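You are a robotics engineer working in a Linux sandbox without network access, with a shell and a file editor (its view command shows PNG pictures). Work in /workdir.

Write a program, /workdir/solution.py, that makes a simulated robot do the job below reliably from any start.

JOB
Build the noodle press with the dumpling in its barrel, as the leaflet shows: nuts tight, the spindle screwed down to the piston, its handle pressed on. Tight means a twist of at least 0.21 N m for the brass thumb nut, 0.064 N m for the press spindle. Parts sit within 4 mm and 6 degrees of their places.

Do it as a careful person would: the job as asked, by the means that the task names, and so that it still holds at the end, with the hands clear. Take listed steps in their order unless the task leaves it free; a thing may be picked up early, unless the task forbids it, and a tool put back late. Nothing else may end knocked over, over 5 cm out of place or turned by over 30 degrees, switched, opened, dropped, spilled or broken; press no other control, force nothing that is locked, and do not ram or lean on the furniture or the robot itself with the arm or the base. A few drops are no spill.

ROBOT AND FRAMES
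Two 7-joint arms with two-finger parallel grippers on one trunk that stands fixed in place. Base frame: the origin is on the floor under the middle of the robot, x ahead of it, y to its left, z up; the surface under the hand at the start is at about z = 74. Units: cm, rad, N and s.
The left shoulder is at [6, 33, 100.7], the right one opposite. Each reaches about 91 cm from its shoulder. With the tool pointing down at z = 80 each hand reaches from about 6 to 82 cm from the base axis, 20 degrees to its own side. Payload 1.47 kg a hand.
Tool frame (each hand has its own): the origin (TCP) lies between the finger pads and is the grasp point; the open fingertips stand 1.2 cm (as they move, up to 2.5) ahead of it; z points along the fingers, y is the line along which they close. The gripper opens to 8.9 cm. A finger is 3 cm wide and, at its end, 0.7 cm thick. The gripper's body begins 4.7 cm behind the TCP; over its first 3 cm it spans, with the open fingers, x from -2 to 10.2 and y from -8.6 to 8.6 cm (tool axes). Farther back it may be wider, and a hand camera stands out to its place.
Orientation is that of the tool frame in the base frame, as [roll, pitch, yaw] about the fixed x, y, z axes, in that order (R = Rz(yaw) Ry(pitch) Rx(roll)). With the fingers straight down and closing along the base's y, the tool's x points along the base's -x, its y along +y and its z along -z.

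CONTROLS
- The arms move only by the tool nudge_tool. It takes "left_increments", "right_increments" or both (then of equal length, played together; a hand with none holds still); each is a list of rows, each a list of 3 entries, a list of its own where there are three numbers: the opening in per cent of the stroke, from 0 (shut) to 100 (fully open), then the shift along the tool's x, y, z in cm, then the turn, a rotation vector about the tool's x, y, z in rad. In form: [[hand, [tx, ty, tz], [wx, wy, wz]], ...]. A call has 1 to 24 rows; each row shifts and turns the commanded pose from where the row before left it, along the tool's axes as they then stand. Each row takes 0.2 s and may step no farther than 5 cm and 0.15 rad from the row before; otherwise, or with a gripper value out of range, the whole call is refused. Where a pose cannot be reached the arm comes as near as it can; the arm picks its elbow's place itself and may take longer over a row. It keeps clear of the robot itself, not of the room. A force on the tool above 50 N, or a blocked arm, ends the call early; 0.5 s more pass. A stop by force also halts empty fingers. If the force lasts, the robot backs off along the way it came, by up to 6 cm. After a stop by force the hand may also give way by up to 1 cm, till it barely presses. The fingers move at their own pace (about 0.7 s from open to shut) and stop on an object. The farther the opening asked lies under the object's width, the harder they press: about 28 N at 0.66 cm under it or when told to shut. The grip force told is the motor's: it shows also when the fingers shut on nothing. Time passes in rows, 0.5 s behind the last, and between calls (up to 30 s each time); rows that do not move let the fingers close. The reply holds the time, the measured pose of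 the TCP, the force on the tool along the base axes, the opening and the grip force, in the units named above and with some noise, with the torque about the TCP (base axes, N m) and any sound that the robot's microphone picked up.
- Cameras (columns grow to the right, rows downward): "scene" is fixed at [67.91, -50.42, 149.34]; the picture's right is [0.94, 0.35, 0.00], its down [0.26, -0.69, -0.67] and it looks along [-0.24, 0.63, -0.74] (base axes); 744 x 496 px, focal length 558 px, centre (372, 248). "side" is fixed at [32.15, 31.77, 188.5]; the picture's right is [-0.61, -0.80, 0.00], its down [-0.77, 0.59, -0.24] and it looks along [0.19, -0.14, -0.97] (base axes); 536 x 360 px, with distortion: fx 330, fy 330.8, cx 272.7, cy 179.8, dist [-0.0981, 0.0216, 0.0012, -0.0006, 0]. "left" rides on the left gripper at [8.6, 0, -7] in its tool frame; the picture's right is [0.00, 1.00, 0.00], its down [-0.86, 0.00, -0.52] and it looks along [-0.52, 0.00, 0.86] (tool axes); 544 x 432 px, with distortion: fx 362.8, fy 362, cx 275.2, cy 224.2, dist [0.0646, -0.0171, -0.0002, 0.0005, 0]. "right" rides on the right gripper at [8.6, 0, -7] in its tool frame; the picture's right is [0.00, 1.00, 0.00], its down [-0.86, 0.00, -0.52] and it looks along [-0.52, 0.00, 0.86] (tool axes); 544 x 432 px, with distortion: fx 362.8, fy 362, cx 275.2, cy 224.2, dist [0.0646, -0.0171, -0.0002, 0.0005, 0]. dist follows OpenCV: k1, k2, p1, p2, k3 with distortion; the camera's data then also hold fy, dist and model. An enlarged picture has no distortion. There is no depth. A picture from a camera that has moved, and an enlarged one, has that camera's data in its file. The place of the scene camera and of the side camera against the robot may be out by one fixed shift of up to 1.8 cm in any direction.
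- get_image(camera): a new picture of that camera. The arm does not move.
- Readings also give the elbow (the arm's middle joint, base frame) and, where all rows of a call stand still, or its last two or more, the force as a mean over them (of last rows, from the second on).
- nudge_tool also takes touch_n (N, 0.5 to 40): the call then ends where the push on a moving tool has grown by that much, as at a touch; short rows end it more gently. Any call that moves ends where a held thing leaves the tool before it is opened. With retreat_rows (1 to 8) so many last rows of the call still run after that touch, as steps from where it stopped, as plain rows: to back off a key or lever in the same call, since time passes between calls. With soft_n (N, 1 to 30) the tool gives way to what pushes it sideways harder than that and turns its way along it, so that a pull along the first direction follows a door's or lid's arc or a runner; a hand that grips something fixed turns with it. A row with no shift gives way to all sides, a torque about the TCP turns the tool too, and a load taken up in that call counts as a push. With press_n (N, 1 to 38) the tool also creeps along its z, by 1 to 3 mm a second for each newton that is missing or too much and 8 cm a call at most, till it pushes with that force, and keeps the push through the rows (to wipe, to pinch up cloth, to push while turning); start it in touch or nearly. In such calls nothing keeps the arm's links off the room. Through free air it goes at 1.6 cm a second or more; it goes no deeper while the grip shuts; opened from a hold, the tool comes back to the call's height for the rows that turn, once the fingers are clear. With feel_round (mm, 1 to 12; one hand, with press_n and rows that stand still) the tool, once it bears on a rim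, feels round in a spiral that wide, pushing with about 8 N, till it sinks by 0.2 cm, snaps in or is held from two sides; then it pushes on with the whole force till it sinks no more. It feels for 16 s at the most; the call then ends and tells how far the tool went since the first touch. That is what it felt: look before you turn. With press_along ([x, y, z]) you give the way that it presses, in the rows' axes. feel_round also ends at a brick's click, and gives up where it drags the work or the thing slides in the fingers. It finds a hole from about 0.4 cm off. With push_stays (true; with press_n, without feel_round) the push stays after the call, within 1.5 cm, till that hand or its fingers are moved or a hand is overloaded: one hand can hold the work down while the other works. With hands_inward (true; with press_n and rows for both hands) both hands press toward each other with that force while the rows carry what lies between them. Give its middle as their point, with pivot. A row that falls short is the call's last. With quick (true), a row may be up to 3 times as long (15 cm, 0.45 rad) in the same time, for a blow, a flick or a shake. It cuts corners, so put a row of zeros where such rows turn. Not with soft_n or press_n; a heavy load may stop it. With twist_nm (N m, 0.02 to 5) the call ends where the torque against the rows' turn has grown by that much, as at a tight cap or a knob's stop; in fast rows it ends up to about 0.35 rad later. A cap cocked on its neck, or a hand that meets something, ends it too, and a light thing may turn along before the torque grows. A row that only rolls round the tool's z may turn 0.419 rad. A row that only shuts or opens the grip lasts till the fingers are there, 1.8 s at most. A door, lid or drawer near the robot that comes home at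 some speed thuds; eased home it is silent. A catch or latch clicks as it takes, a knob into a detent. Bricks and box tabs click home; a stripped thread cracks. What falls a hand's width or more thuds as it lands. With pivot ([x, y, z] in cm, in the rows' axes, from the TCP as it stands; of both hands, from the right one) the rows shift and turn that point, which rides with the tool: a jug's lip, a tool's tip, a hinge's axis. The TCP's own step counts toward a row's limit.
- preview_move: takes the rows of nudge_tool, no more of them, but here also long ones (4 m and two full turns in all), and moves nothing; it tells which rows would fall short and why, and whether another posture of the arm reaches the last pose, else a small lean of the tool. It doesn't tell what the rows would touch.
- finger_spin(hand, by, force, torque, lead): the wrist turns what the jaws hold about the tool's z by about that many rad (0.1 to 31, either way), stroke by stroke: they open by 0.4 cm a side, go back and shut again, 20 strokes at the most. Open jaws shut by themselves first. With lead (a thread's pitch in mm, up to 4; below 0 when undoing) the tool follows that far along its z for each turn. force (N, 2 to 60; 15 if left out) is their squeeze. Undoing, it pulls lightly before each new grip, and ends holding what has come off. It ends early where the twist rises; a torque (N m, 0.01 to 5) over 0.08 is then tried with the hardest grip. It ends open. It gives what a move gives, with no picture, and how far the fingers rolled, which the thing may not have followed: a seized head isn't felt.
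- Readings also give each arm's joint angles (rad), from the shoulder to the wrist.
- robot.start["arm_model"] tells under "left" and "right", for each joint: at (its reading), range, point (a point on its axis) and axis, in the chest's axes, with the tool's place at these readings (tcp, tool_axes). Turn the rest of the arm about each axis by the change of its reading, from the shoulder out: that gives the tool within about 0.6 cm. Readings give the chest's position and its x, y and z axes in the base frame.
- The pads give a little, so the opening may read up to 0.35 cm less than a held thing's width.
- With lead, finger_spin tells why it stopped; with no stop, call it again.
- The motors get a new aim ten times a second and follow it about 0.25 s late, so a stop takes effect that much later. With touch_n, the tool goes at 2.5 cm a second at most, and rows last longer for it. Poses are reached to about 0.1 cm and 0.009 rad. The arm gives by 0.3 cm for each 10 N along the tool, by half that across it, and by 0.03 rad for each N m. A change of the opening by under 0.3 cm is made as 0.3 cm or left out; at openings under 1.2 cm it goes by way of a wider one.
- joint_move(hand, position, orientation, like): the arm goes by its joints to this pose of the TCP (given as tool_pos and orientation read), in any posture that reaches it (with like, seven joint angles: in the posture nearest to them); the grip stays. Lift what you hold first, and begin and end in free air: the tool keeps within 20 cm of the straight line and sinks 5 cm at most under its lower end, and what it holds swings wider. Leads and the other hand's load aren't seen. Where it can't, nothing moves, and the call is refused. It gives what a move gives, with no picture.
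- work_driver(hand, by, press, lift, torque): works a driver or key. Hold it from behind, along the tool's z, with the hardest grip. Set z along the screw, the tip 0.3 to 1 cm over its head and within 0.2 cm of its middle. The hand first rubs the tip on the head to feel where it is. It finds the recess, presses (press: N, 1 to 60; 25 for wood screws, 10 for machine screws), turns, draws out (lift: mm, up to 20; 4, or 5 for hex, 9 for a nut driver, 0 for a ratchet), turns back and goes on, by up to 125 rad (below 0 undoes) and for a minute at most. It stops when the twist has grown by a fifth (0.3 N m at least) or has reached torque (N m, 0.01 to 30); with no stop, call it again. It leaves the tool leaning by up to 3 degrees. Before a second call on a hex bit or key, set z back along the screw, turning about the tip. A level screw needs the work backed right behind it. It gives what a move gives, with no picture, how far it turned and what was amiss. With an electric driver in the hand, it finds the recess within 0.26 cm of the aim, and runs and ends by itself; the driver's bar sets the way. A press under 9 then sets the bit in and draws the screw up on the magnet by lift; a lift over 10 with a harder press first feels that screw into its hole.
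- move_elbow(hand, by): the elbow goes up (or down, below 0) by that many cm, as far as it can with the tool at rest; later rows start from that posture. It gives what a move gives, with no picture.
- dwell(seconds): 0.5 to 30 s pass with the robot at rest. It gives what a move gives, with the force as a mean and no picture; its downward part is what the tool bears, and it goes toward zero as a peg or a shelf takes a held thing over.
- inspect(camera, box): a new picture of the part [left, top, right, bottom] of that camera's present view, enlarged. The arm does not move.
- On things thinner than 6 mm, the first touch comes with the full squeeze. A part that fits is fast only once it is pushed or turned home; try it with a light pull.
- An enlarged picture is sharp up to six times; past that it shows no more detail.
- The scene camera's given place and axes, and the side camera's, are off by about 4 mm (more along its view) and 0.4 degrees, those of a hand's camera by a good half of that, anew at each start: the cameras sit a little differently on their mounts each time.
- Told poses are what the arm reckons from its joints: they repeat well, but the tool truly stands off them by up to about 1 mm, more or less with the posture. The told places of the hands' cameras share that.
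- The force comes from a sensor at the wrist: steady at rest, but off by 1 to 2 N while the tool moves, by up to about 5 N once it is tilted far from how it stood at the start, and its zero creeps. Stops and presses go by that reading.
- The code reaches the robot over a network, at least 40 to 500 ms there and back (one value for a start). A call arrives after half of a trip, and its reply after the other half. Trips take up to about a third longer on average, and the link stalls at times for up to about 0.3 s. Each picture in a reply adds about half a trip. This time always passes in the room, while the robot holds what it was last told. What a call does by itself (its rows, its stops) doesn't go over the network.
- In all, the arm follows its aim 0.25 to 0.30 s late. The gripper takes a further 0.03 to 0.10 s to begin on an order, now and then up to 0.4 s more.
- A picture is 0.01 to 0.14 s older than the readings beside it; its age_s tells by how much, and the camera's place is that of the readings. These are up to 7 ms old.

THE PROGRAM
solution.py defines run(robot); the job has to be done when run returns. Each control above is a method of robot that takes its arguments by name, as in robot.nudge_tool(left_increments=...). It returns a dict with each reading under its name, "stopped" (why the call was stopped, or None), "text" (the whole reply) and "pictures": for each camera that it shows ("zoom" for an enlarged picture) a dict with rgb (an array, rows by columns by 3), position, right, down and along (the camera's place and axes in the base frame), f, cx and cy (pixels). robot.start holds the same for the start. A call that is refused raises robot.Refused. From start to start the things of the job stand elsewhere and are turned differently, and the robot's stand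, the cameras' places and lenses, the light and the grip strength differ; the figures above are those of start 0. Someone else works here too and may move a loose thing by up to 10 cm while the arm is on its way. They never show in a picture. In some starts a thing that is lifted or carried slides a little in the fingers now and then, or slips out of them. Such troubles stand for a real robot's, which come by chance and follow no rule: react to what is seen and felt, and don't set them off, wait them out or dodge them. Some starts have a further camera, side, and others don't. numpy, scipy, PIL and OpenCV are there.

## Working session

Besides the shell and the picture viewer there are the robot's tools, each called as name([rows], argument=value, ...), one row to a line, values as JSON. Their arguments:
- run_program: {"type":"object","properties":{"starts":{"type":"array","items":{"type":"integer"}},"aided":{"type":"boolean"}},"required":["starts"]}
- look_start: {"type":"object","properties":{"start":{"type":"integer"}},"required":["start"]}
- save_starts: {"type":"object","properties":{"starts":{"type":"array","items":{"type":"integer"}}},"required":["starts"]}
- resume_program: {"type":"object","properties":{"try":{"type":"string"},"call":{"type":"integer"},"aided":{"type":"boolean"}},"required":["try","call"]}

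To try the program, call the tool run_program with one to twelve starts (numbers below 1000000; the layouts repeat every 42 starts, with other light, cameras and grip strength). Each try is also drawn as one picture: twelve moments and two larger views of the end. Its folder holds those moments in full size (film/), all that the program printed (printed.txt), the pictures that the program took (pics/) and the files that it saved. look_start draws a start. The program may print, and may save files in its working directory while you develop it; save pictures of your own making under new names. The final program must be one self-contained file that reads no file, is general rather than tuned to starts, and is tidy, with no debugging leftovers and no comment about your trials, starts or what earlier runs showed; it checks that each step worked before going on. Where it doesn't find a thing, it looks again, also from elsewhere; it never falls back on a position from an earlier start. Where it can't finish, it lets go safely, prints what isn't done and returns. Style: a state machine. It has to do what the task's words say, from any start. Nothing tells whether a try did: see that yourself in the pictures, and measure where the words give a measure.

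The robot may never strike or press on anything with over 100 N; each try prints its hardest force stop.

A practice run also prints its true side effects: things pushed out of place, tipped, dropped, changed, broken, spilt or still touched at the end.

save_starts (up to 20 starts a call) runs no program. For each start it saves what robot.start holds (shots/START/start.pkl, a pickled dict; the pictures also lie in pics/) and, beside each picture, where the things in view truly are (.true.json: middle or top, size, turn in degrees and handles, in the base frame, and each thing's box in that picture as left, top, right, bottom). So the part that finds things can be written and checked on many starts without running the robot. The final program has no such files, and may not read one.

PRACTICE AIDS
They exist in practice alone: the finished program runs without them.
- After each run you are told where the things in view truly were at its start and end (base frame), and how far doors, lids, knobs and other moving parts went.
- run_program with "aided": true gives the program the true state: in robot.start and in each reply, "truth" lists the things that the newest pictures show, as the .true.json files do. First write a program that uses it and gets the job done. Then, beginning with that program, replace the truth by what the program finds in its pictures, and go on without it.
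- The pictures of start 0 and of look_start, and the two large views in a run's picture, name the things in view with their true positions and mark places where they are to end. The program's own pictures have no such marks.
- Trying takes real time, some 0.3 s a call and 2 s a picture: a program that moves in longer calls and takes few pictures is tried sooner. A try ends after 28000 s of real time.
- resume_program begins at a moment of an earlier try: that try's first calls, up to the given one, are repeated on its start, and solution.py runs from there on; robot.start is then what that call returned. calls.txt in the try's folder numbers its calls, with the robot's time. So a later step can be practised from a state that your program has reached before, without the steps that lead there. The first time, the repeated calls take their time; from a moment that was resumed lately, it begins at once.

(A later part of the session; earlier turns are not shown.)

```bash
cd /workdir; cat src/c_vision.py; cat dev/x8.py; cat dev/z_debug.py
```

```text
# ------------------------------------------------------------------------------ vision

CAMERA = np.array([8.6, 0.0, -7.0])      # a hand camera's place in the tool frame
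SIGHT = np.array([-0.516, 0.0, 0.856])   # and the way it looks
FAINT, CLEAR = 0.27, 0.45                # the least likeness of a part that is there, and of one in plain view


def fingertip(width):
    """How far the fingertips stand ahead of the TCP at an opening."""
    return math.sqrt(5.5 ** 2 - (width / 2 - 0.9) ** 2) - 3.0


def hand_boxes(width):
    """The hand as boxes in the tool frame, [lowest corner, highest corner]; fingers first."""
    end, half = fingertip(width), width / 2
    knuckle = min(half + 5.3, 0.27 * width + 6.2)
    finger = [[(-1.5, half, end - 1), (1.5, half + 0.7, end)],
              [(-1.5, half, end - 4.2), (1.5, half + 1.5, end - 1)],
              [(-1.2, half + 0.3, end - 6), (1.2, half + 2.8, end - 3.0)],
              [(-0.7, half + 1, end - 10), (0.7, knuckle, end - 5.5)]]
    mirrored = [[(lo[0], -hi[1], lo[2]), (hi[0], -lo[1], hi[2])] for lo, hi in finger]
    return np.array(finger + mirrored + [
        [(-2.6, -5.1, -8), (2.6, 5.1, -4.7)], [(-3.6, -5.1, -16), (3.6, 5.1, -8)],
        [(-5.5, -1.6, -12), (-3.2, 1.6, -8.4)], [(-5, -5, -30), (5, 5, -16)],
        [(3.6, -0.5, -13), (7.1, 0.5, -10)], [(7.1, -0.5, -12), (8.5, 0.5, -9)],
        [(7.6, -1.2, -10), (11, 1.2, -6.7)]], float)


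class View:
    """A picture without distortion, its camera's pose, and the hand that carries the camera."""

    def __init__(self, picture, tool, width, mount):
        self.f, self.centre = picture["f"], np.array([picture["cx"], picture["cy"]])
        rgb = np.ascontiguousarray(picture["rgb"], np.uint8)
        if "dist" in picture:
            def matrix(fy):
                return np.array([[self.f, 0, picture["cx"] - 0.5], [0, fy, picture["cy"] - 0.5], [0, 0, 1]])
            maps = cv2.initUndistortRectifyMap(matrix(picture.get("fy", self.f)), np.array(picture["dist"], float),
                                               None, matrix(self.f), rgb.shape[1::-1], cv2.CV_32FC1)
            rgb = cv2.remap(rgb, *maps, cv2.INTER_LINEAR, borderMode=cv2.BORDER_REPLICATE)
        self.rgb = cv2.GaussianBlur(rgb.astype(np.float32), (0, 0), 0.8)
        self.tone = np.sqrt(self.rgb + 4)
        self.size = np.array(rgb.shape[1::-1])
        axes = np.array([picture[key] for key in ("right", "down", "along")], float).T
        self.told = Pose(picture["position"], Rotation.from_matrix(axes).as_matrix())
        self.tool, self.width, self.fields = tool, width, {}
        self.remount(mount)

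    def remount(self, mount):
        """Corrects the camera's pose by a shift and a turn in the tool frame."""
        R, self.mount = self.tool.R, mount.copy()
        self.camera = Pose(self.told.p + R @ mount[:3], rot(R @ mount[3:]) @ self.told.R)

    def at(self, tool):
        """The same camera with the hand elsewhere, to tell what it would show."""
        view = copy.copy(self)
        view.tool, view.camera = tool, tool @ self.tool.inverse() @ self.camera
        return view

    def project(self, points):
        """Pixel coordinates and depths of points."""
        local = self.camera.local(points)
        depth = np.maximum(local[..., 2], 0.1)
        return local[..., :2] * (self.f / depth[..., None]) + self.centre - 0.5, depth

    def normals(self, points, tangents):
        """Unit normals, in the picture, of edges through points."""
        normals = np.cross(self.camera.local(points), tangents @ self.camera.R)[..., :2]
        return normals / (norm(normals, axis=-1, keepdims=True) + 1e-9)

    def shows(self, points):
        """Which points lie in the picture and not behind the fingers."""
        pixels, depth = self.project(points)
        shown = ((pixels > 9) & (pixels < self.size - 10)).all(-1) & (depth > 1)
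        rays = self.tool.local(points) - CAMERA + 1e-9
        for box in hand_boxes(self.width)[:8]:
            low, high = (box[0] - CAMERA) / rays, (box[1] - CAMERA) / rays
            enter, leave = np.minimum(low, high).max(-1), np.maximum(low, high).min(-1)
            shown &= (enter > leave) | (enter > 0.98)
        return shown

    @staticmethod
    def sample(image, pixels):
        found = cv2.remap(image, pixels.reshape(-1, pixels.shape[-2], 2).astype(np.float32), None, cv2.INTER_LINEAR)
        return found.reshape(*pixels.shape[:-1], -1)

    def colours(self, points):
        return self.sample(self.rgb, self.project(points)[0])

    def field(self, blur):
        """The edges' direction at each pixel, as a doubled angle's cosine and sine; zero where none."""
        blur = round(2 ** (round(2 * math.log2(max(blur, 0.7))) / 2), 1)
        if blur not in self.fields:
            tone = cv2.GaussianBlur(self.tone, (0, 0), max(0.3 * blur, 0.3))
            dx, dy = cv2.Sobel(tone, -1, 1, 0, scale=0.125), cv2.Sobel(tone, -1, 0, 1, scale=0.125)
            xx, yy, xy = ((a * b).sum(-1) for a, b in ((dx, dx), (dy, dy), (dx, dy)))
            tensor = cv2.GaussianBlur(np.dstack([xx - yy, 2 * xy, xx + yy]), (0, 0), blur)
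            floor = 2 * np.median(tensor[::4, ::4, 2]) + 0.02 / blur
            self.fields[blur] = tensor[..., :2] / (tensor[..., 2:] + floor)
        return self.fields[blur]

    def agreement(self, pixels, normals, blur):
        """How well the picture's edges run as expected at the pixels: 1 fully, 0 by chance."""
        found = self.sample(self.field(blur), pixels)
        x, y = normals[..., 0], normals[..., 1]
        return found[..., 0] * (x * x - y * y) + found[..., 1] * 2 * x * y

    def nearest_edges(self, pixels, normals, reach):
        """Distances in pixels along the normals to the likeliest edge, and weights for them."""
        steps = np.linspace(-1, 1, 33) * reach[:, None]
        line = pixels[:, None] + steps[..., None] * normals[:, None]
        aside = normals[:, None, ::-1] * [1, -1]
        ahead, behind = (sum(self.sample(self.rgb, line + shift * aside + side * normals[:, None])
                             for shift in (-1.5, 0, 1.5)) / 3 for side in (1, -1))
        strength = norm(ahead - behind, axis=-1) / (2 * np.sqrt(ahead.mean((1, 2)) + 4)[:, None])
        peak = np.zeros(strength.shape, bool)
        peak[:, 1:-1] = (strength[:, 1:-1] > strength[:, :-2]) & (strength[:, 1:-1] >= strength[:, 2:])
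        trust = strength ** 2 / (strength ** 2 + 0.25)
        likely = peak * trust * strength ** 0.3 * np.exp(-2 * np.linspace(-1, 1, 33) ** 2)
        best, rows = np.clip(likely.argmax(1), 1, 31), np.arange(len(pixels))
        before, at, after = (strength[rows, best + k] for k in (-1, 0, 1))
        fine = np.clip((before - after) / (2 * (before - 2 * at + after) - 1e-9), -0.5, 0.5)
        return steps[rows, best] + fine * reach / 16, (peak * trust)[rows, best]


def outline(bodies, view, others=()):
    """The bodies' edges that nothing known hides in a view: points and tangents."""
    found, eye = [], view.camera.p
    for body in bodies:
        points, tangents = body.shape.edges(body.pose.local(eye))
        points, tangents = body.pose(points), tangents @ body.pose.R.T
        shown = visible(points, view, {*bodies, *others} - {body})
        found.append((points[shown], tangents[shown]))
    return tuple(np.concatenate(each) for each in zip(*found))


def visible(points, view, bodies):
    """Which points a view shows past some bodies."""
    shown = view.shows(points)
    for body in bodies:
        if shown.any():
            shown[shown] = ~screens(body, points[shown], view.camera.p)
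    return shown


def screens(body, points, eye):
    """Which points a body hides from eye."""
    points, eye = body.pose.local(points), body.pose.local(eye)
    rays = eye - points + 1e-9
    low, high = (body.shape.skin.min(0) - points) / rays, (body.shape.skin.max(0) - points) / rays
    enter = np.maximum(np.minimum(low, high).max(1), 0.1 / norm(rays, axis=1))
    leave = np.minimum(np.maximum(low, high).min(1), 1)
    near, hidden = enter < leave, np.zeros(len(points), bool)
    if near.any():
        along = np.linspace(enter[near], leave[near], 20).T
        hidden[near] = body.shape.distance(points[near, None] + along[..., None] * rays[near, None]).min(1) < 0
    return hidden


def balance(normals):
    """Weights that let edges of all directions count alike, so that mere stripes score nothing."""
    sector = (np.arctan2(normals[:, 1], normals[:, 0]) * 4 / math.pi).round().astype(int) % 4
    weights = 1 / (np.bincount(sector)[sector] + 4)
    return weights / weights.sum()


def likeness(views, bodies, others=()):
    """How well the views' edges agree with the bodies', up to 1; None where too little shows."""
    scores = []
    for view in views:
        points, tangents = outline(bodies, view, others)
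        if len(points) >= 16:
            (pixels, depth), normals = view.project(points), view.normals(points, tangents)
            scores.append(view.agreement(pixels, normals, 0.05 * view.f / depth.mean()) @ balance(normals))
    return float(np.mean(scores)) if scores else None


class Group:
    """Bodies that move as one, by about `play` along and about the axes of `frame`."""

    def __init__(self, bodies, play, frame=None):
        self.bodies, self.play = bodies, np.array(play, float)
        self.frame = frame or upright(bodies[0].pose.p)
        self.motion = Pose()

    def move(self, amount):
        motion = self.frame @ Pose(amount[:3], rot(amount[3:])) @ self.frame.inverse()
        for body in self.bodies:
            body.pose = motion @ self.motion.inverse() @ body.pose
        self.motion = motion

    def pulls(self, view, points, tangents, reach):
        """How each edge point's error depends on the group's and the camera's motion; errors; weights."""
        points, tangents = self.motion(points), tangents @ self.motion.R.T
        (pixels, depth), normals = view.project(points), view.normals(points, tangents)
        errors, weights = view.nearest_edges(pixels, normals, np.maximum(reach * view.f / depth, 3))
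        across = np.c_[normals, -((pixels - view.centre) * normals).sum(1) / view.f] @ view.camera.R.T
        own = np.c_[across @ self.frame.R, np.cross(points - self.motion(self.frame.p), across) @ self.frame.R]
        mount = -np.c_[across @ view.tool.R, np.cross(points - view.camera.p, across) @ view.tool.R]
        return own, mount, errors * depth / view.f, weights / (0.02 + 0.003 * depth) ** 2


def fit(views, groups, reach, others=(), mount_play=np.zeros(6)):
    """Moves the groups onto the edges within reach in the views.

    With mount_play the camera's pose on the hand is fitted as well, and returned.
    """
    play = np.concatenate([group.play for group in groups] + [mount_play])
    free, x = play > 0, np.r_[np.zeros(6 * len(groups)), views[0].mount if views else np.zeros(6)]
    others = [*others, *(body for group in groups for body in group.bodies)]
    for turn in range(7):
        if turn in (0, 3):
            edges = []
            for (k, group), view in itertools.product(enumerate(groups), views):
                points, tangents = outline(group.bodies, view, others)
                if len(points):
                    edges.append((k, view, group.motion.local(points), tangents @ group.motion.R))
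        if not edges:
            break
        found = []
        for k, view, points, tangents in edges:
            own, mount, errors, weights = groups[k].pulls(view, points, tangents, reach)
            rows = np.zeros((len(own), len(play)))
            rows[:, 6 * k:6 * k + 6], rows[:, -6:] = own, mount
            found.append((rows[:, free], errors, weights))
        rows, errors, weights = (np.concatenate(each) for each in zip(*found))
        step, prior = np.zeros(free.sum()), play[free] ** -2
        for scale in np.array([1, 0.5, 0.3, 0.25]) * reach:
            weight = weights / (1 + ((errors - rows @ step) / scale) ** 2) ** 2
            step = np.linalg.solve(rows.T * weight @ rows + np.diag(prior),
                                   rows.T @ (weight * errors) - prior * x[free])
        x[free] += step
        for k, group in enumerate(groups):
            group.move(x[6 * k:6 * k + 6])
        if mount_play.any():
            for view in views:
                view.remount(x[-6:])
        reach = max(0.6 * reach, 0.12)
    return x[-6:]


def sample_edges(points, tangents, weights, count):
    """So many of some edge points and their tangents, drawn by weight."""
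    few = np.searchsorted(np.cumsum(weights), (np.arange(count) + 0.5) / count)
    return points[few], tangents[few]


def best_move(views, bodies, moves, step, others):
    """That one of some moves, about step apart, after which bodies agree best with the views."""
    turns, shifts = np.array([move.R.T for move in moves]), np.array([move.p for move in moves])
    scores = np.zeros(len(moves))
    for view in views:
        points, tangents = outline(bodies, view, others)
        if len(points):
            points, tangents = sample_edges(points, tangents, balance(view.normals(points, tangents)), 160)
            placed = points @ turns + shifts[:, None]
            pixels, depth = view.project(placed)
            normals = view.normals(placed, tangents @ turns)
            scores += view.agreement(pixels, normals, 0.4 * step * view.f / depth.mean()).mean(1)
    return moves[scores.argmax()]


def track(views, bodies, frame, play, moves, step, doubt, others):
    """Fits bodies where they are believed to be, or after one of some moves if that is better by doubt.

    Returns their likeness; where they do not show that is zero, and they stay as they were.
    """
    start, best = [body.pose for body in bodies], (FAINT, None)
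    for move, handicap in ((Pose(), 0), (best_move(views, bodies, moves, step, others), doubt)):
        for body, pose in zip(bodies, start):
            body.pose = move @ pose
        for reach in (2 * step, 0.25):
            fit(views, [Group(bodies, play, move @ frame)], reach, others)
        score = (likeness(views, bodies, others) or 0) - handicap
        if score > best[0]:
            best = (score, [body.pose for body in bodies])
    for body, pose in zip(bodies, best[1] or start):
        body.pose = pose
    return best[0] if best[1] else 0.0


def follow_sliding(views, bodies, step, count, others):
    """Tracks bodies that may have slid on their support, by up to count steps each way."""
    frame, shape = upright(bodies[0].pose.p), bodies[0].shape
    shifts, turn = np.arange(-count, count + 1) * step, step / LEG_CIRCLE * bool(shape.period)
    moves = [frame @ upright([x, y, 0], yaw) @ frame.inverse()
             for x, y, yaw in itertools.product(shifts, shifts, np.unique(np.arange(-3, 4) * turn))]
    return track(views, bodies, frame, [2 * step, 2 * step, 0, 0, 0, turn / 3], moves, step, 0.02, others)


def follow_leaning(views, body, others):
    """Tracks a body that may have ridden up in its seat and tilted."""
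< truncated lines 295-298 >
..., 0.4, 0.02, others)


def grid(centre, span, step, z):
    """Level points within span of centre, as rows by columns."""
    xs, ys = (middle + np.arange(-half, half + step / 2, step) for middle, half in zip(centre, span))
    return np.stack(np.broadcast_arrays(xs[:, None], ys, z), -1)


def grid_scores(views, kind, rest, places, yaws, step):
    """For each place and yaw, how well a part that rests there in pose `rest` agrees with the views."""
    shape, total, count = SHAPES[kind], np.zeros((len(places), len(yaws))), np.zeros(len(places))
    for view in views:
        rays = view.camera.p - places
        slants = np.round(np.arctan2(norm(rays[:, :2], axis=1), rays[:, 2]) / 0.25) * 0.25
        slants *= len(yaws) == 1
        shown = view.shows(places + rest(shape.middle)[2] * UP)
        for slant in np.unique(slants[shown]):
            some = np.flatnonzero(shown & (slants == slant))
            points, tangents = shape.edges(rest.local(35 * np.array([math.sin(slant), 0, math.cos(slant)])))
            points, tangents = rest(points), tangents @ rest.R.T
            points, tangents = sample_edges(points, tangents, balance(tangents @ rot([0, slant, 0])), 40)
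            blur = 0.5 * step * view.f / norm(rays[some], axis=1).mean()
            for k, yaw in enumerate(yaws):
                turns = np.arctan2(rays[some, 1], rays[some, 0]) if len(yaws) == 1 else np.array([yaw])
                turns = rot(turns[:, None] * UP).transpose(0, 2, 1)
                placed = places[some, None] + points @ turns
                normals = view.normals(placed, tangents @ turns)
                total[some, k] += view.agreement(view.project(placed)[0], normals, blur).mean(1)
            count[some] += 1
    return total / (count[:, None] + 0.3)


def is_pale(views, body, brightness):
    """Whether the top of a body shows whitish, and at least that bright."""
    spots = body.middle + [polar(1.2, angle, 1.2) for angle in range(6)]
    red, _, blue = np.median([view.colours(spots) for view in views] or np.zeros((1, 1, 3)), (0, 1))
    return red > brightness and 0.6 * red < blue < 1.25 * red


def socket_yaw(views, foot):
    """The yaw at which the foot's sockets lie on dark spots."""
    yaws = np.arange(-THIRD / 2, THIRD / 2, 0.01)
    probes = np.array([polar(radius, k * math.pi / 3, 3.2) for radius in (0.25, 1.05) for k in range(6)])
    spots = foot.pose.p + [[polar(LEG_CIRCLE, yaw + k * THIRD) + probes for k in range(3)] for yaw in yaws]
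    scores = np.zeros(len(yaws))
    for view in views:
        tone = np.log(view.colours(spots).sum(-1) + 15)
        contrast = np.median(tone[..., 6:], -1) - tone[..., :6].mean(-1)
        scores += (np.clip(contrast, -0.3, 1) * view.shows(spots).all(-1)).sum(1)
    return yaws[scores.argmax()]


def search(views, kind, rest, centre, span, floor, most, others):
    """The likeliest places of a part within span of centre, as (likeness, body).

    The part rests in pose `rest` on floor(places), which is not a number where it cannot be.
    """
    shape = SHAPES[kind]
    period = shape.period if abs(rest.R[2, 2]) > 0.99 else 2 * math.pi
    size = norm(rest(shape.skin)[:, :2], axis=1).max()
    step = min(max(0.4, size / 8), 1.0)
    places, found = grid(centre, span, step, 0).reshape(-1, 3), []
    places[:, 2] = floor(places)
    places = places[~np.isnan(places[:, 2])]
    yaws = np.arange(0, period, step / size) if period else [0.0]
    scores = grid_scores(views, kind, rest, places, yaws, step)
    while len(found) < most and scores.max(initial=0) > 0.08:
        at, turn = np.unravel_index(scores.argmax(), scores.shape)
        scores[norm(places - places[at], axis=1) < 1.5] = 0
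        near = grid(places[at], (step, step), step / 3, places[at, 2]).reshape(-1, 3)
        turns = yaws[turn] + np.linspace(-1, 1, 7) * step / size if period else yaws
        fine = grid_scores(views, kind, rest, near, turns, step / 2)
        at, turn = np.unravel_index(fine.argmax(), fine.shape)
        body = Body(kind, upright(near[at], turns[turn]) @ rest)
        seeing = [view for view in views if view.shows(body.middle)]
        if kind == "foot":
            fit(seeing, [Group([body], [0.5, 0.5, 0, 0, 0, 0])], 0.5, others)
            body.pose = upright(body.pose.p, socket_yaw(views, body))
        fit(seeing, [Group([body], [0.5, 0.5, 0, 0, 0, 0.1 * bool(period)])], 0.4, others)
        score = likeness(seeing, [body], others) or 0.0
        found.append((score if kind != "dumpling" or is_pale(seeing, body, 80) else 0.0, body))
    return found


class Tray:
    """The rectangle of a blue tray."""

    def __init__(self, corners):
        self.pose = upright([*corners.mean(0), 0], wrap(heading(corners[1] - corners[0]), math.pi / 2))
        self.half = np.abs(self.pose.local(np.c_[corners, np.zeros(4)])).mean(0)[:2]
        x, y = self.half - 0.45
        self.rim = self.pose(tube(0, 0, 0, corners=[(x, y), (-x, y), (-x, -y), (x, -y)]).ring(RIM, 0, 0.5)[0])

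    def depth(self, points):
        """How far inside the tray points lie."""
        return (self.half - np.abs(self.pose.local(points)[..., :2])).min(-1)


def find_trays(views, centre, span):
    places = grid(centre, span, 0.3, (TRAY + RIM) / 2)
    votes = np.zeros(places.shape[:2])
    for view in views:
        red, _, blue = np.moveaxis(view.colours(places), -1, 0)
        votes += view.shows(places) * np.where(blue > 1.25 * red + 5, 1, -1)
    mask, trays = (votes > 0).astype(np.uint8), []
    for operation, size in ((cv2.MORPH_OPEN, 3), (cv2.MORPH_CLOSE, 11), (cv2.MORPH_OPEN, 7)):
        mask = cv2.morphologyEx(mask, operation, np.ones((size, size), np.uint8))
    for contour in cv2.findContours(mask, cv2.RETR_EXTERNAL, cv2.CHAIN_APPROX_NONE)[0]:
        if cv2.contourArea(cv2.convexHull(contour)) * 0.3 ** 2 > 300:
            points = places[contour[:, 0, 1], contour[:, 0, 0], :2]
            trays.append(Tray(cv2.boxPoints(cv2.minAreaRect(points.astype(np.float32))).astype(float)))
    return trays

def experiment(job):
    import json
    arm, step, link = job.arm, job.step, job.link
    rng = np.random.default_rng(int(link.reply['clock'] * 1000))
    out = open('exp.txt', 'w')
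    def truth():
        T = link.reply.get('truth', [])
        f = [t for t in T if t['name'].endswith('foot')]
        if not f: return None
        f = f[0]; near = [t for t in T if t['name'].split()[-1] in ('dish', 'leg') and np.hypot(*(np.array(t['centre']) - f['centre'])[:2]) < 10]
        near.sort(key=lambda t: t['name'])
        return [round(link.reply['clock'], 1)] + [[*t['centre'], t['yaw'], t['tilt']] for t in [f] + near]
    def fpose(T): return upright([*T[1][:2], 74], rad(T[1][3]))
    link.call('get_image', camera='scene'); T0 = truth()
    F0, seat0 = fpose(T0), arm.pose
    tip0 = tip = arm.load.pose.p.copy(); arm.load = None
    try:
      for k in range(97):
        v = k % 4; rec = dict(k=k, v=v, lean=job.plan.take.lean)
        if k:
            T = truth()
            if not T or len(T) < 4: link.call('get_image', camera='scene'); T = truth()
            if len(T) < 4 or T[3][4] > 3 or T[1][4] > 0: break
            M = fpose(T) @ F0.inverse(); seat = M @ seat0; tip = M(tip0); near = seat @ Pose(-step.back * UP)
            arm.follow([*arm.between(arm.pose, near), *arm.between(near, seat, 2.5), seat, seat])
            arm.grip(0)
            if arm.width < 0.5: break
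            seat = arm.pose
            d = np.r_[rng.normal(0, 0.05, 2), 0]; r = rng.normal(0, [0.005, 0.005, 0.02]); rec['d'], rec['r'] = d.round(2).tolist(), (r * 57.3).round(1).tolist()
            goal = Pose(tip + d, rot(r)) @ Pose(-tip) @ seat
            arm.follow([seat + 0.9 * UP, goal + 0.9 * UP, goal + 0.3 * UP]); rec['stop'] = arm.creep(-1.0 * UP, 4, 0.1)
            rec['dz'] = round(arm.pose.p[2] - seat.p[2], 2)
        rec['f0'], rec['t0'], rec['T0'] = arm.reading('ft_force'), arm.reading('ft_torque'), truth()
        here, axis = arm.pose, upright(tip)
        def turned(a, dz): return axis @ upright(dz * UP, a) @ axis.inverse() @ here
        if v == 0: way = [turned(0, -0.2), turned(0.1, -0.2), turned(0.1, -0.2), turned(0.055, -0.2)]
        if v == 1: way = [turned(0.1, 0), turned(0.1, 0), turned(0.055, 0)]
        if v == 2: way = [turned(0.1, -0.1), turned(0.1, -0.1)]
        if v == 3: way = [turned(0, -0.3), turned(0, -0.6)]
        arm.follow(way + way[-1:] * 2)
        rec['f'], rec['t'] = arm.reading('ft_force'), arm.reading('ft_torque')
        S = [truth()]
        arm.asked = 5.5
        arm.follow([arm.pose, arm.pose, *arm.between(arm.pose, arm.pose @ Pose(-step.back * UP), 2.5)]); S.append(truth())
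        for _ in range(12):
            if S[-1] and S[-2] and S[-1][1:3] == S[-2][1:3]: break
            link.call('dwell', seconds=0.5); S.append(truth())
        rec['S'] = S
        print(json.dumps(rec), file=out, flush=True)
    except Trouble as e: print(e)
    print('cycles', k, 'clock', link.reply['clock'])


# ======================= development wrapper =======================
import io, pickle, base64, time, traceback, zlib
np.set_printoptions(suppress=True, precision=2, linewidth=200)
_G = globals()
class _P(pickle.Pickler):
    def persistent_id(s, o):
        if isinstance(o, type) and _G.get(o.__name__) is o and o is not Rotation: return ('c', o.__name__)
        if isinstance(o, Link): return ('l', 0)
        if isinstance(o, np.ndarray) and o.size > 200000: return ('n', 0)
        if isinstance(o, Step): return ('s', o.kind)
def _dumps(o):
    b = io.BytesIO(); _P(b).dump(o); return b.getvalue()
def _loads(b, link):
    class U(pickle.Unpickler):
        def persistent_load(s, i): return _G[i[1]] if i[0] == 'c' else link if i[0] == 'l' else None if i[0] == 'n' else STEPS[i[1]]
    return U(io.BytesIO(b)).load()
_D = dict(n=0, job=None, state=None, snaps=[], looks=[], log=None, pics=0, truth=[])
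def _log(*a):
    if _D['log'] is None: _D['log'] = open('log.txt', 'w')
    print(*a, file=_D['log'], flush=True)
_call0 = Link.call
def _call(self, control, **k):
    try: r = _call0(self, control, **k)
    finally: _D['n'] += 1
    hand = k.get('hand') or k.get('camera') or ('left' if 'left_increments' in k else 'right' if 'right_increments' in k else (_D['job'].arm.hand if _D['job'].arm else 'left'))
    opts = {a: (np.round(b, 2).tolist() if not isinstance(b, (str, bool)) else b) for a, b in k.items() if 'incre' not in a and a not in ('hand', 'camera', 'press_along', 'like', 'orientation', 'position')}
    rows = k.get(hand + '_increments')
    extra = [l for l in r['text'].split('\n') if not l.startswith(('clock', 'left_', 'right_', 'chest', 'left joints', 'right joints', 'picture'))]
    if hand in ('left', 'right'):
        g = lambda n: np.array(r[f'{hand}_{n}'])
        _log(f"   #{_D['n']} [{r['clock']:.1f}] {hand[0].upper()} {control[:5]} {len(rows) if rows else ''} {opts or ''} p{g('tool_pos')} f{g('ft_force')} t{g('ft_torque')} w{g('width')} g{g('gripper_force')} q{g('joint angles')[[2,3,6]]}", ' | '.join(extra)[:200] if control != 'get_image' else '')
    if control == 'get_image': _D['pics'] += 1; _D['truth'] = r.get('truth', [])
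    return r
Link.call = _call
_look0 = Arm.look
def _look(self):
    v = _look0(self); job = _D['job']
    _D['looks'].append(dict(n=_D['n'], pic=_D['pics'], hand=self.hand, state=_D['state'].name, job=zlib.compress(_dumps(job)), p=self.pose.p, R=self.pose.R, width=self.width, truth=_D['truth']))
    if job.todo and _D['state'].name != 'SURVEY':
        for t in _D['truth']:
            if t['name'].endswith(job.step.kind) and job.part and norm(np.array(t['centre']) - job.part.middle) < 6:
                _log('      TRUE', t['name'], t['centre'], t['yaw'], t['tilt'], t['foot_top_z'])
    return v
Arm.look = _look
_fit0 = fit
def fit(views, groups, reach, others=(), mount_play=np.zeros(6)):
    before = [g.bodies[0].pose for g in groups]
    x = _fit0(views, groups, reach, others, mount_play)
    if _D['state'].name not in ('SURVEY', 'SEARCH') and not _D.get('quiet'):
        for g, b in zip(groups, before):
            o = g.bodies[0]; l = likeness(views, g.bodies, others)
            _log(f"      fit {o.kind}{'+' if len(g.bodies) > 1 else ''} d{o.pose.p - b.p} r{rotvec(o.pose.R @ b.R.T) * 57.3} -> {o.pose.p} top {o.top} yaw {o.pose.yaw * 57.3:.1f} like {l if l is None else round(l, 2)}")
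    return x
_track0 = track
def track(views, bodies, *a):
    b = bodies[0].pose; _D['quiet'] = True
    l = _track0(views, bodies, *a); _D['quiet'] = False; o = bodies[0]
    _log(f"      track {o.kind}{'+' if len(bodies) > 1 else ''} d{o.pose.p - b.p} r{rotvec(o.pose.R @ b.R.T) * 57.3} -> {o.pose.p} yaw {o.pose.yaw * 57.3:.1f} like {l:.2f}")
    if norm(o.pose.p - b.p) > 0.5: print(f"  jump {o.kind} {o.pose.p - b.p} in {_D['state'].name} (call {_D['n']})")
    return l
_enter0 = Job.enter
def _save():
    pickle.dump(dict(snaps=_D['snaps'], looks=_D['looks']), open('state.pkl', 'wb'))
def _enter(self, state):
    _D['state'] = state
    _D['snaps'].append((_D['n'], state.name, self.todo[0].kind if self.todo else '', zlib.compress(_dumps(self))))
    if STOP and state.name == STOP[0] and len(self.todo) <= STOP[1] and 'experiment' in _G: experiment(self); return State.END
    if STOP and state.name == STOP[0] and len(self.todo) <= STOP[1]: return State.FINISH if STOP[0] != 'FINISH' else State.END
    p = self.plan
    _log(f"{state.name} {self.todo[0].kind if self.todo else ''} call {_D['n']} t {self.link.reply['clock']:.0f}", f"{p.arm.hand} lean {p.take.lean} facing {p.take.facing*57.3:.0f}->{p.put.facing*57.3:.0f} {'relay' if p.spot else ''}" if state.name == 'REACH' else '')
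    try:
        nxt = _enter0(self, state)
    except Trouble as e:
        _log('TROUBLE', e); print(f"  (call {_D['n']}, {state.name})"); _D['troubles'] = _D.get('troubles', 0) + 1
        if _D['troubles'] > MAXTROUBLE: return State.END
        raise
    finally:
        _save()
    if state.name == 'SURVEY':
        _log('mounts', [a.mount.round(3).tolist() for a in self.arms])
        for b in self.scene.loose + self.scene.press: _log('   ', b.kind, b.pose.p, round(b.pose.yaw * 57.3, 1))
    if state.name == 'SEAT':
        _log(f'      gap {self.gap():.2f}')
        if _D['n'] - _D['snaps'][-1][0] > 5: print(f"  long seat {self.step.kind} (call {_D['n']})")
    return nxt
Job.enter = _enter
def run(robot):
    try:
        if RESUME:
            link = Link(robot); n, state, blob = RESUME
            job = _loads(zlib.decompress(base64.b64decode(blob)), link); _D['n'] = n; _D['job'] = job; _D['state'] = State[state]
            if 'experiment' in _G: return experiment(job)
            job.run(State[state])
        else:
            _D['job'] = job = Job(robot); job.run()
        print('clock', job.link.reply['clock'], 'calls', _D['n'], 'left to do', len(job.todo))
    except Exception:
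        print(traceback.format_exc()); _log(traceback.format_exc())
```

```bash
cd /workdir; cat src/e_plan.py; ls runs | tail -30; cat tools/lg.sh; cat tools/build.py
```

```text
# ---------------------------------------------------------------------------- planning

SAFE = 2.2   # the gap that a travelling hand keeps to everything


class Scene:
    """What is known to stand on the table."""

    def __init__(self):
        self.trays = []
        self.loose = []     # parts that are still to be built in
        self.press = []     # the foot, and the parts on it in their order
        self.holders = []

    @property
    def bodies(self):
        return self.loose + self.press + self.holders

    def built(self, kind):
        return [body for body in self.press if body.kind == kind]

    def depth(self, points):
        """How far inside a tray points lie."""
        return np.max([tray.depth(points) for tray in self.trays], 0)

    def is_free(self, body):
        """Whether nothing else is known to be where a body is."""
        return all(a.shape.distance(a.pose.local(b.skin)).min() > 0.15
                   for other in self.loose + self.press if other is not body
                   and norm(other.middle - body.middle) < 25 for a, b in ((body, other), (other, body)))

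    def obstacles(self, *but):
        """Points on all but some bodies, on the trays' rims, and on the leaflet that leans behind them."""
        points = [body.skin for body in self.bodies if body not in but]
        for tray in self.trays:
            sheet = grid((15, 0), (15, 40), 2.0, 0).reshape(-1, 3)
            sheet = np.c_[tray.half[0] + 2.5 + 0.45 * sheet[:, 0], sheet[:, 1], TABLE + sheet[:, 0]]
            points += [tray.rim, tray.pose(sheet)]
        return np.concatenate(points or [np.zeros((1, 3))])

    def guides(self, step):
        """The bodies that the step's next part goes on or in."""
        guides, number = self.built(step.guide), len(self.built(step.kind))
        return guides[number:number + 1] if len(guides) == step.count else guides

    def place(self, step):
        """Where the step's next part is let go."""
        foot, guides = self.press[0].pose, self.guides(step)
        middle, yaw = np.mean([guide.top for guide in guides], 0), foot.yaw
        if step.kind == "leg":
            taken = [round(heading(foot.local(leg.pose.p)) / THIRD) % 3 for leg in self.built("leg")]
            socket = min({0, 1, 2}.difference(taken))
            middle, yaw = foot(CORNERS[socket]), yaw + socket * THIRD
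        elif len(guides) == 3:
            yaw += np.mean([wrap(heading(leg.top - middle) - yaw, THIRD) for leg in guides])
        return upright([*middle[:2], foot.p[2] + step.seat], yaw)

    def aims(self, step):
        """The points of the guides that the step's next part meets first."""
        points = np.concatenate([guide.skin for guide in self.guides(step)])
        gaps = SHAPES[step.kind].distance((self.place(step) + step.entry * UP).local(points))
        return points[gaps < gaps.min() + 0.5] + 0.1 * UP

    def spots(self, part):
        """Free places on the trays where a part can be put down, nearest to the press first."""
        places = np.concatenate([tray.pose(grid((0, 0), tray.half - part.shape.radius - 2, 2.5, TRAY).reshape(-1, 3))
                                 for tray in self.trays])
        for body in self.bodies:
            if body is not part:
                places = places[norm((places - body.middle)[:, :2], axis=1) > body.shape.radius + part.shape.radius + 3]
        return sorted(places, key=lambda place: norm(place - self.press[0].pose.p))


def clearance(points, tool, width):
    """The gap between a hand and the nearest of some points, up to 3 cm."""
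    boxes, local = hand_boxes(width), tool.local(points)
    local = local[((local > boxes.min((0, 1)) - 3) & (local < boxes.max((0, 1)) + 3)).all(1)]
    outside = np.maximum(boxes[:, 0, None] - local, local - boxes[:, 1, None])
    return norm(np.maximum(outside, 0), axis=-1).min(initial=3.0)


def lowest(tool, width):
    """The height of a hand's lowest corner."""
    boxes = hand_boxes(width)
    return tool.p[2] + (boxes * tool.R[2]).min(1).sum(1).min()


def room(arm, points, tool):
    """The gap round a hand and its load at a tool pose, up to 3 cm."""
    gaps = [clearance(points, tool, arm.width), lowest(tool, arm.width) - TRAY]
    if arm.load:
        shape, pose = arm.load.shape, tool @ arm.hold
        local = pose.local(points)
        local = local[((local > shape.skin.min(0) - 3) & (local < shape.skin.max(0) + 3)).all(1)]
        gaps += [shape.distance(local).min(initial=3.0), pose(shape.skin)[:, 2].min() - TRAY]
    return min(gaps)


def lookout(arm, tools, aims, scene):
    """The tool pose from which a hand sees the most of some points, the earlier ones preferred."""
    points, others = scene.obstacles(arm.load), [body for body in scene.press if body is not arm.load]
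    best = (-math.inf, None)
    for k, (tool, slack) in enumerate(zip(tools, arm.slack(tools))):
        if slack > 0 and room(arm, points, tool) > SAFE:
            load = [Body(arm.load.kind, tool @ arm.hold)] if arm.load else []
            worth = visible(aims, arm.last_view.at(tool), others + load).mean() - 0.2 * k / len(tools)
            best = max(best, (worth, tool), key=lambda each: each[0])
    return best[1]


def route(arm, goal, scene):
    """Poses that take an arm and its load up, across and down to goal, clear of everything."""
    start, gap = arm.pose, functools.partial(room, arm, scene.obstacles(arm.load))

    @functools.cache
    def passable(a, b, margin):
        poses = [a, *arm.between(a, b, 1.8 * margin)]
        if norm((a.p - b.p)[:2]) < 1 and norm(rotvec(a.R.T @ b.R)) < 0.1:
            margin = min(gap(a), gap(b), margin) - 0.4
        return all(gap(pose) >= margin for pose in poses) and (arm.slack(poses[1:]) > -0.15).all()

    rises = (0, 2, 5, 9, 13, 18, 24)
    line = arm.between(start, goal, 1.0)
    middle = line[len(line) // 2]
    inward = polar(1, arm.azimuth(middle.p) + math.pi)
    vias = [[middle + pull * inward + (z - middle.p[2]) * UP] for pull in (0, 10, 20) for z in (96, 102, 107, 113)]
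    ways = [[first, *via, last, goal] for first, via, last in itertools.product(
        [start + rise * UP for rise in rises], [[], *vias], [goal + rise * UP for rise in rises])]
    ways.sort(key=lambda way: norm(np.diff([pose.p for pose in [start, *way]], axis=0), axis=1).sum())
    for margin, way in itertools.product((SAFE, SAFE / 2), ways):
        if all(passable(a, b, margin) for a, b in zip([start, *way], way)):
            return way
    raise Trouble(f"the {arm.hand} hand finds no free way")


@dataclass
class Grasp:
    """A tool pose in a part's frame. Grasps of one family hold the part alike."""
    pose: Pose
    lean: float
    facing: float
    family: tuple
    back: float     # how far along its axis the hand comes in

    def near(self, pose):
        """The tool pose before the hand comes in on a part in that pose."""
        return pose @ self.pose @ Pose(-self.back * UP)


def grasps(step, leans):
    """The ways to hold a step's part."""
    shape, reach = SHAPES[step.kind], fingertip(step.width)
    period = 90 if step.kind == "leg" else round(math.degrees(shape.period)) or 15
    facings = {"plate": range(30, 360, 60), "handle": (90, 270)}.get(step.kind, range(0, 360, 15))
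    inset = min(1.5, (shape.height - step.tips) / 2)
    for lean, facing in itertools.product(leans, facings):
        R = tool_axes(rad(facing), rad(lean))
        pads = (step.tips - inset * R[2, 2] + 1.5 * abs(R[2, 0])) * UP
        if step.kind == "plate":
            pads = pads + polar(3.93, rad(facing + (90 if facing % 120 == 90 else -90)))
        elif step.kind == "dish":
            R = tool_axes(rad(facing), roll=-math.copysign(DISH_WALL, lean))
            pads = polar(4.26, heading(-R[:, 2]), step.tips) - inset * R[:, 2]
        yield Grasp(Pose(pads - (reach - inset) * R[:, 2], R), lean, rad(facing), (lean, facing % period), step.back)


def easiest(arm, step, pose, points, above):
    """For each family, the arm's easiest (cost, grasp) on a part in a pose, also when that far above it."""
    options, best = list(grasps(step, step.leans)), {}
    tools = [[pose @ grasp.pose, grasp.near(pose), pose @ grasp.pose + above * UP] for grasp in options]
    slacks = arm.slack(sum(tools, [])).reshape(-1, 3).min(1)
    for grasp, (tool, near, _), slack in zip(options, tools, slacks):
        if slack > 0:
            gap = min(clearance(points, each, step.opening) for each in (tool, near))
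            cost = (abs(grasp.lean) / 30 + 3 * max(0.5 - slack, 0) + 2 * max(1.2 - gap, 0) - 0.2 * gap
                    + 0.15 * abs(arm.turn(tool)) + 0.01 * norm(tool.p - arm.shoulder))
            if gap > 0.15 and cost < best.get(grasp.family, (math.inf,))[0]:
                best[grasp.family] = (cost, grasp)
    return best


@dataclass(eq=False)
class Plan:
    """An arm takes a part with one grasp, so that it has the other where it lets go."""
    arm: Arm
    take: Grasp
    put: Grasp
    spot: Pose = None   # where the part is put down; None: it goes on the press

    def tool(self, place):
        """The tool pose that brings the held part to a place."""
        return place @ upright(yaw=self.put.facing - self.take.facing) @ self.arm.hold.inverse()


def plan_for(arms, step, part, scene, failed):
    """The easiest way to get a part to the press, by way of a free spot if no arm reaches both."""
    def pairs(takes, puts):
        return [(takes[arm][family][0] + puts[arm][family][0]
                 + 0.4 * sum(plan.arm is arm and plan.take.family == family for plan in failed),
                 arm, takes[arm][family][1], puts[arm][family][1])
                for arm in takes for family in takes[arm].keys() & puts[arm].keys()]

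    def options(pose, above):
        return {arm: easiest(arm, step, pose, points, above) for arm in arms}

    points, place = scene.obstacles(part, *scene.built("barrel")), scene.place(step)
    over = max(body.top[2] for body in scene.press) + SAFE - place.p[2] if step.kind != "leg" else 6
    takes, puts = options(part.pose, 6), options(place, over)
    if direct := pairs(takes, puts):
        return Plan(*min(direct, key=lambda pair: pair[0])[1:])
    for spot in scene.spots(part)[:40:2] if step.kind not in ("leg", "spindle") else ():
        spot = upright(spot, part.pose.yaw)
        there = options(spot, 6)
        if pairs(there, puts) and (first := pairs(takes, there)):
            return Plan(*min(first, key=lambda pair: pair[0])[1:], spot)
    raise Trouble(f"no hand can bring the {step.kind} to the press")


def plan_strokes(arms, step, pose, points):
    """The arm that turns a threaded part the farthest in a stroke, and its grasps from start to end."""
    for lean in (0, 5, 10, 15):
        runs = []
        for arm in arms:
            options = sorted(grasps(step, [lean]), key=lambda grasp: -arm.turn(pose @ grasp.pose))
            tools = [pose @ grasp.pose for grasp in options]
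            slacks = np.minimum(arm.slack(tools), arm.slack([grasp.near(pose) for grasp in options]))
            usable = [slack > 0 and clearance(points, tool, step.opening) > 0.5 for slack, tool in zip(slacks, tools)]
            runs += [(arm, [grasp for _, grasp in run])
                     for good, run in itertools.groupby(zip(usable, options), lambda each: each[0]) if good]
        arm, run = max(runs, key=lambda each: len(each[1]), default=(None, []))
        if len(run) > 5:
            return arm, run
    raise Trouble(f"no hand can turn the {step.kind}")
041_start33
041_start34
041_start35
041_start36
041_start37
041_start38
041_start39
042_start27
042_start28
042_start30
042_start33
042_start34
042_start39
043_start27
043_start28
043_start30
043_start34
043_start39
044_start27
044_start28
045_start10
045_start17
045_start18
045_start20
045_start21
045_start23
045_start26
045_start27
045_start33
045_start7
#!/bin/bash
# lg.sh RUN FROMCALL TOCALL
awk -v a=${2:-0} -v b=${3:-99999} '/^   #[0-9]+/{n=substr($1,2)+0} n>=a&&n<=b' /workdir/runs/$1/log.txt | sed -e "s/; the commanded pose now lies on the row's line, as far along as the tool got//" -e 's/the force on the tool changed by as much as was asked/TOUCH/' -e 's/; the commanded pose is now the measured one//' -e 's/  */ /g' -e 's/\[ /[/g' -e 's/ \]/]/g' -e 's/(\(left\|right\) hand)//' -e "s/'//g"| grep -v "get_i"
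"""build.py [final] [resume=RUN:CALL[:STATE]] [stop=STATE:N] [max=N] [exp=FILE]"""
import sys,glob,pickle,base64
a=dict(x.split('=') if '=' in x else (x,1) for x in sys.argv[1:])
s=''.join(open(f).read() for f in sorted(glob.glob('/workdir/src/[a-y]_*.py')))
if 'final' not in a:
    res=None
    if 'resume' in a:
        run,call,*st=a['resume'].split(':'); d=f'/workdir/runs/{run}'
        sn=[x for x in pickle.load(open(d+'/state.pkl','rb'))['snaps'] if x[0]==int(call) and (not st or x[1]==st[0])][0]
        res=(sn[0],sn[1],base64.b64encode(sn[3]).decode()); print('resume',d,sn[:3])
    stop=(a['stop'].split(':')[0],int(a['stop'].split(':')[1])) if 'stop' in a else None
    s+=f"\nRESUME={res!r}\nSTOP={stop!r}\nMAXTROUBLE={int(a.get('max',99))}\n"+open('/workdir/dev/z_debug.py').read()
    if 'exp' in a: s+=open(a['exp']).read()
open('/workdir/solution.py','w').write(s); compile(s,'s','exec'); print(len(s.split('\n')),'lines')
```

```bash
cd /workdir; sed -n 290,302p src/c_vision.py; cat tools/vis.py; ls runs/045_start21 runs/045_start21/pics | head -60; cat runs/045_start21/printed.txt | head -40; cat /tmp/ck.py
```

```text
    return track(views, bodies, frame, [2 * step, 2 * step, 0, 0, 0, turn / 3], moves, step, 0.02, others)


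def follow_leaning(views, body, others):
    """Tracks a body that may have ridden up in its seat and tilted."""
    frame, tilts = upright(body.pose.p), np.linspace(-0.3, 0.3, 31)
    moves = [frame @ Pose(lift * UP, rot([x, y, 0])) @ frame.inverse()
             for x, y, lift in itertools.product(tilts, tilts, (0, 0.5, 1))]
    return track(views, [body], frame, [0.3, 0.3, 0.3, 0.04, 0.04, 0], moves, 0.4, 0.02, others)


def grid(centre, span, step, z):
    """Level points within span of centre, as rows by columns."""
import sys,json,glob,os,time,importlib.util,pickle
import numpy as np,cv2
from PIL import Image
sys.path.insert(0,'/workdir/tools')
src=''.join(open(f).read() for f in sorted(glob.glob('/workdir/src/[a-y]_*.py')))
open('/tmp/sol_mod.py','w').write(src)
sys.path.insert(0,'/tmp')
from sol_mod import *
import sol_mod as S
from mont import mont
np.set_printoptions(suppress=True,precision=3,linewidth=200)
CAMR=np.array([[0,1,0],[-0.8564,0,-0.5163],[-0.5163,0,0.8564]]).T
def pic(f):
    c=json.load(open(f.replace('.png','.json'))); c['rgb']=np.array(Image.open(f).convert('RGB')); return c
def toolof(c):
    R=np.array([c['right'],c['down'],c['along']]).T@CAMR.T
    R=Rotation.from_matrix(R).as_matrix()
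    return Pose(np.array(c['position'])-R@CAMERA,R)
def load(f,width=8.89,mount=np.zeros(6),tool=None):
    c=pic(f)
    if tool is None and ('left' in os.path.basename(f) or 'right' in os.path.basename(f)): tool=toolof(c)
    v=View(c,tool,width,mount); v.name=f; return v
def draw(view,bodies,others=(),k=2,crop=None,spacing=0.25,out=700):
    im=np.clip(view.rgb,0,255).astype(np.uint8)
    P,T=outline(bodies,view,others); s=view.shows(P); uv=view.project(P)[0]
    if crop is None: lo=np.zeros(2); sz=view.size.astype(float)
    else:
        u=uv[s] if s.any() else uv
        c=(u.min(0)+u.max(0))/2; h=(u.max(0)-u.min(0)).max()/2*1.12+6; lo=c-h; sz=np.array([2*h,2*h]); k=out/(2*h)
    M=np.array([[k,0,-lo[0]*k],[0,k,-lo[1]*k]])
    im=cv2.warpAffine(im,M,(int(sz[0]*k),int(sz[1]*k)),flags=cv2.INTER_CUBIC)
    for p,ok in zip(uv,s):
        q=((p-lo)*k*16).astype(int)
        if np.abs(q).max()<1e6: cv2.circle(im,tuple(map(int,q)),20,(255,0,0) if ok else (0,255,255),-1,cv2.LINE_AA,4)
    return Image.fromarray(im)
def truth_bodies(start):
    T={}
    for f in glob.glob(f'/workdir/shots/{start%42}/pics/*.true.json'):
        for t in json.load(open(f))['things']: T[tuple(t['centre'])]=t
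    return [body_of(t) for t in T.values()]
def body_of(t):
    kind=t['name'].split()[-1]; yaw=rad(t['yaw']+90); c=np.array(t['centre']); c[2]=t['foot_top_z'][0]
    if kind in('plate','yoke'): c-=polar(1.8,yaw)
    return Body(kind,upright(c,yaw))
def world(start):
    B=truth_bodies(start); get=lambda k:sorted([b for b in B if b.kind==k],key=lambda b:-b.pose.p[1])
    n=get('nut'); l=get('leg')
    if len(n)<3: B.append(Body('nut',upright(2*n[1].pose.p-n[0].pose.p)))
    if not get('spindle'): B.append(Body('spindle',upright(l[2].pose.p+(l[2].pose.p-l[1].pose.p)*9.5/7.5)))
    B.append(Body('handle',get('cup')[0].pose@Pose([8.3,3,0])))
    return B
def survey_views(run):
    Rf=sorted(glob.glob(f'/workdir/runs/{run}/pics/*right.png')); Lf=sorted(glob.glob(f'/workdir/runs/{run}/pics/*left.png'))
    if len(Lf)>15: Lf=[Lf[0]]+Lf[2:]
    return [load(f) for f in Lf],[load(f) for f in Rf]
MP=np.array([.3,.3,.3,.006,.006,.006])
def calibrated(run):
    B=world(int(run.split('start')[1])); L,R=survey_views(run)
    B[-1]=search(L[3:5]+L[9:10],'handle',Pose(),B[-1].pose.p,(4,4),2)[0][1]
    G=lambda:[Group([b],[.1,.1,0,0,0,0.02*bool(b.shape.period)] if b.kind!='handle' else [1,1,0,0,0,.05]) for b in B]
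    ml=fit(L,G(),0.6,mount_play=MP); mr=fit(R,G(),0.6,mount_play=MP)
    fit(L+R,G(),0.3)
    return B,L,R,ml,mr
import io,zlib
class _L: pass
def unpick(b,link=None):
    class U(pickle.Unpickler):
        def persistent_load(s,i): return getattr(S,i[1]) if i[0]=='c' else link if i[0]=='l' else None if i[0]=='n' else STEPS[i[1]]
    return U(io.BytesIO(zlib.decompress(b))).load()
def looks(run):
    d=f'/workdir/runs/{run}'; out={}
    L=pickle.load(open(d+'/state.pkl','rb'))['looks']
    F=sorted([f for f in glob.glob(d+'/pics/*.png') if not os.path.basename(f).startswith('000')],key=lambda f:int(os.path.basename(f).split('_')[0]))
    for l in L:
        best=[f for f in F if f.endswith(l['hand']+'.png')]
        if 'pos' not in globals().setdefault('_POS',{}).get(d,{}):
            _POS[d]={'pos':{f:np.array(json.load(open(f.replace('.png','.json')))['position']) for f in F}}
        cam=l['p']+l['R']@CAMERA
        k=l['pic']-1+len(F)-L[-1]['pic']
        l['file']=min(best,key=lambda f:norm(_POS[d]['pos'][f]-cam)+0.02*abs(F.index(f)-k)); out[l['n']]=l
    return out
def getlook(l,mount=None):
    link=_L(); job=unpick(l['job'],link); arm=[a for a in job.arms if a.hand==l['hand']][0]
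    link.reply={l['hand']+'_tool_pos':l['p'],l['hand']+'_orientation':Rotation.from_matrix(l['R']).as_euler('xyz'),l['hand']+'_width':l['width']}
    v=View(pic(l['file']),Pose(l['p'],l['R']),l['width'],arm.mount if mount is None else mount); v.name=l['file']
    return job,arm,v
def bright(im,g=0.55): return Image.fromarray((255*(np.array(im)/255.)**g).astype(np.uint8))
def sheet(ims,cols,out):
    w=max(i.width for i in ims); h=max(i.height for i in ims); rows=-(-len(ims)//cols); M=Image.new('RGB',(w*cols,h*rows))
    for k,i in enumerate(ims): M.paste(i,(k%cols*w,k//cols*h))
    M.save(out)
runs/045_start21:
calls.txt
film.png
log.txt
printed.txt
solution.py
state.pkl
  (call 37, ALIGN)
dish: it is not in the fingers
  (call 64, REACH)
dish: it is not where it was
  (call 89, CHOOSE)
dish: no hand can bring the dish to the press
  jump dish [-0.17 -0.07  1.15] in SEARCH (call 121)
  (call 121, CHOOSE)
dish: no hand can bring the dish to the press
  (call 131, CHOOSE)
dish: no hand can bring the dish to the press
  (call 158, CHOOSE)
dish: no hand can bring the dish to the press
  jump dish [ 0.09 -0.01  0.68] in SEARCH (call 184)
  (call 184, CHOOSE)
dish: no hand can bring the dish to the press
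  (call 212, CHOOSE)
dish: no hand can bring the dish to the press
Not done: dish, leg, leg, leg, plate, cup, barrel, dumpling, piston, sleeve, sleeve, sleeve, yoke, nut, nut, nut, spindle, handle
clock 481.1 calls 213 left to do 18
import glob,re,numpy as np,collections,sys
D=collections.defaultdict(list)
for f in sorted(sum([glob.glob(f'/workdir/runs/{r}_*/log.txt') for r in sys.argv[1:]],[])):
    st=None
    for l in open(f):
        if re.match(r'[A-Z_]+ ',l): st=l.split()[:2]
        elif st and st[0]=='CHECK' and re.match(r' +(fit|track) ',l):
            k=l.split()[1]; r=np.array(re.search(r' r\[(.*?)\]',l).group(1).split(),float); d=np.array(re.search(r' d\[(.*?)\]',l).group(1).split(),float)
            like=l.split()[-1]
            D[k].append((float(like) if like!='None' else -1,np.hypot(*r[:2]),np.hypot(*d[:2]),abs(d[2]),f.split('/')[-2][4:]))
for k,v in D.items():
    a=np.array([x[:4] for x in v]); print(k,len(v),'like',np.sort(a[:,0])[:5],'tilt',np.sort(a[:,1])[-4:].round(1),'xy',np.sort(a[:,2])[-3:].round(2),'z',np.sort(a[:,3])[-3:].round(2))ls: cannot access 'runs/045_start21/pics': No such file or directory
```

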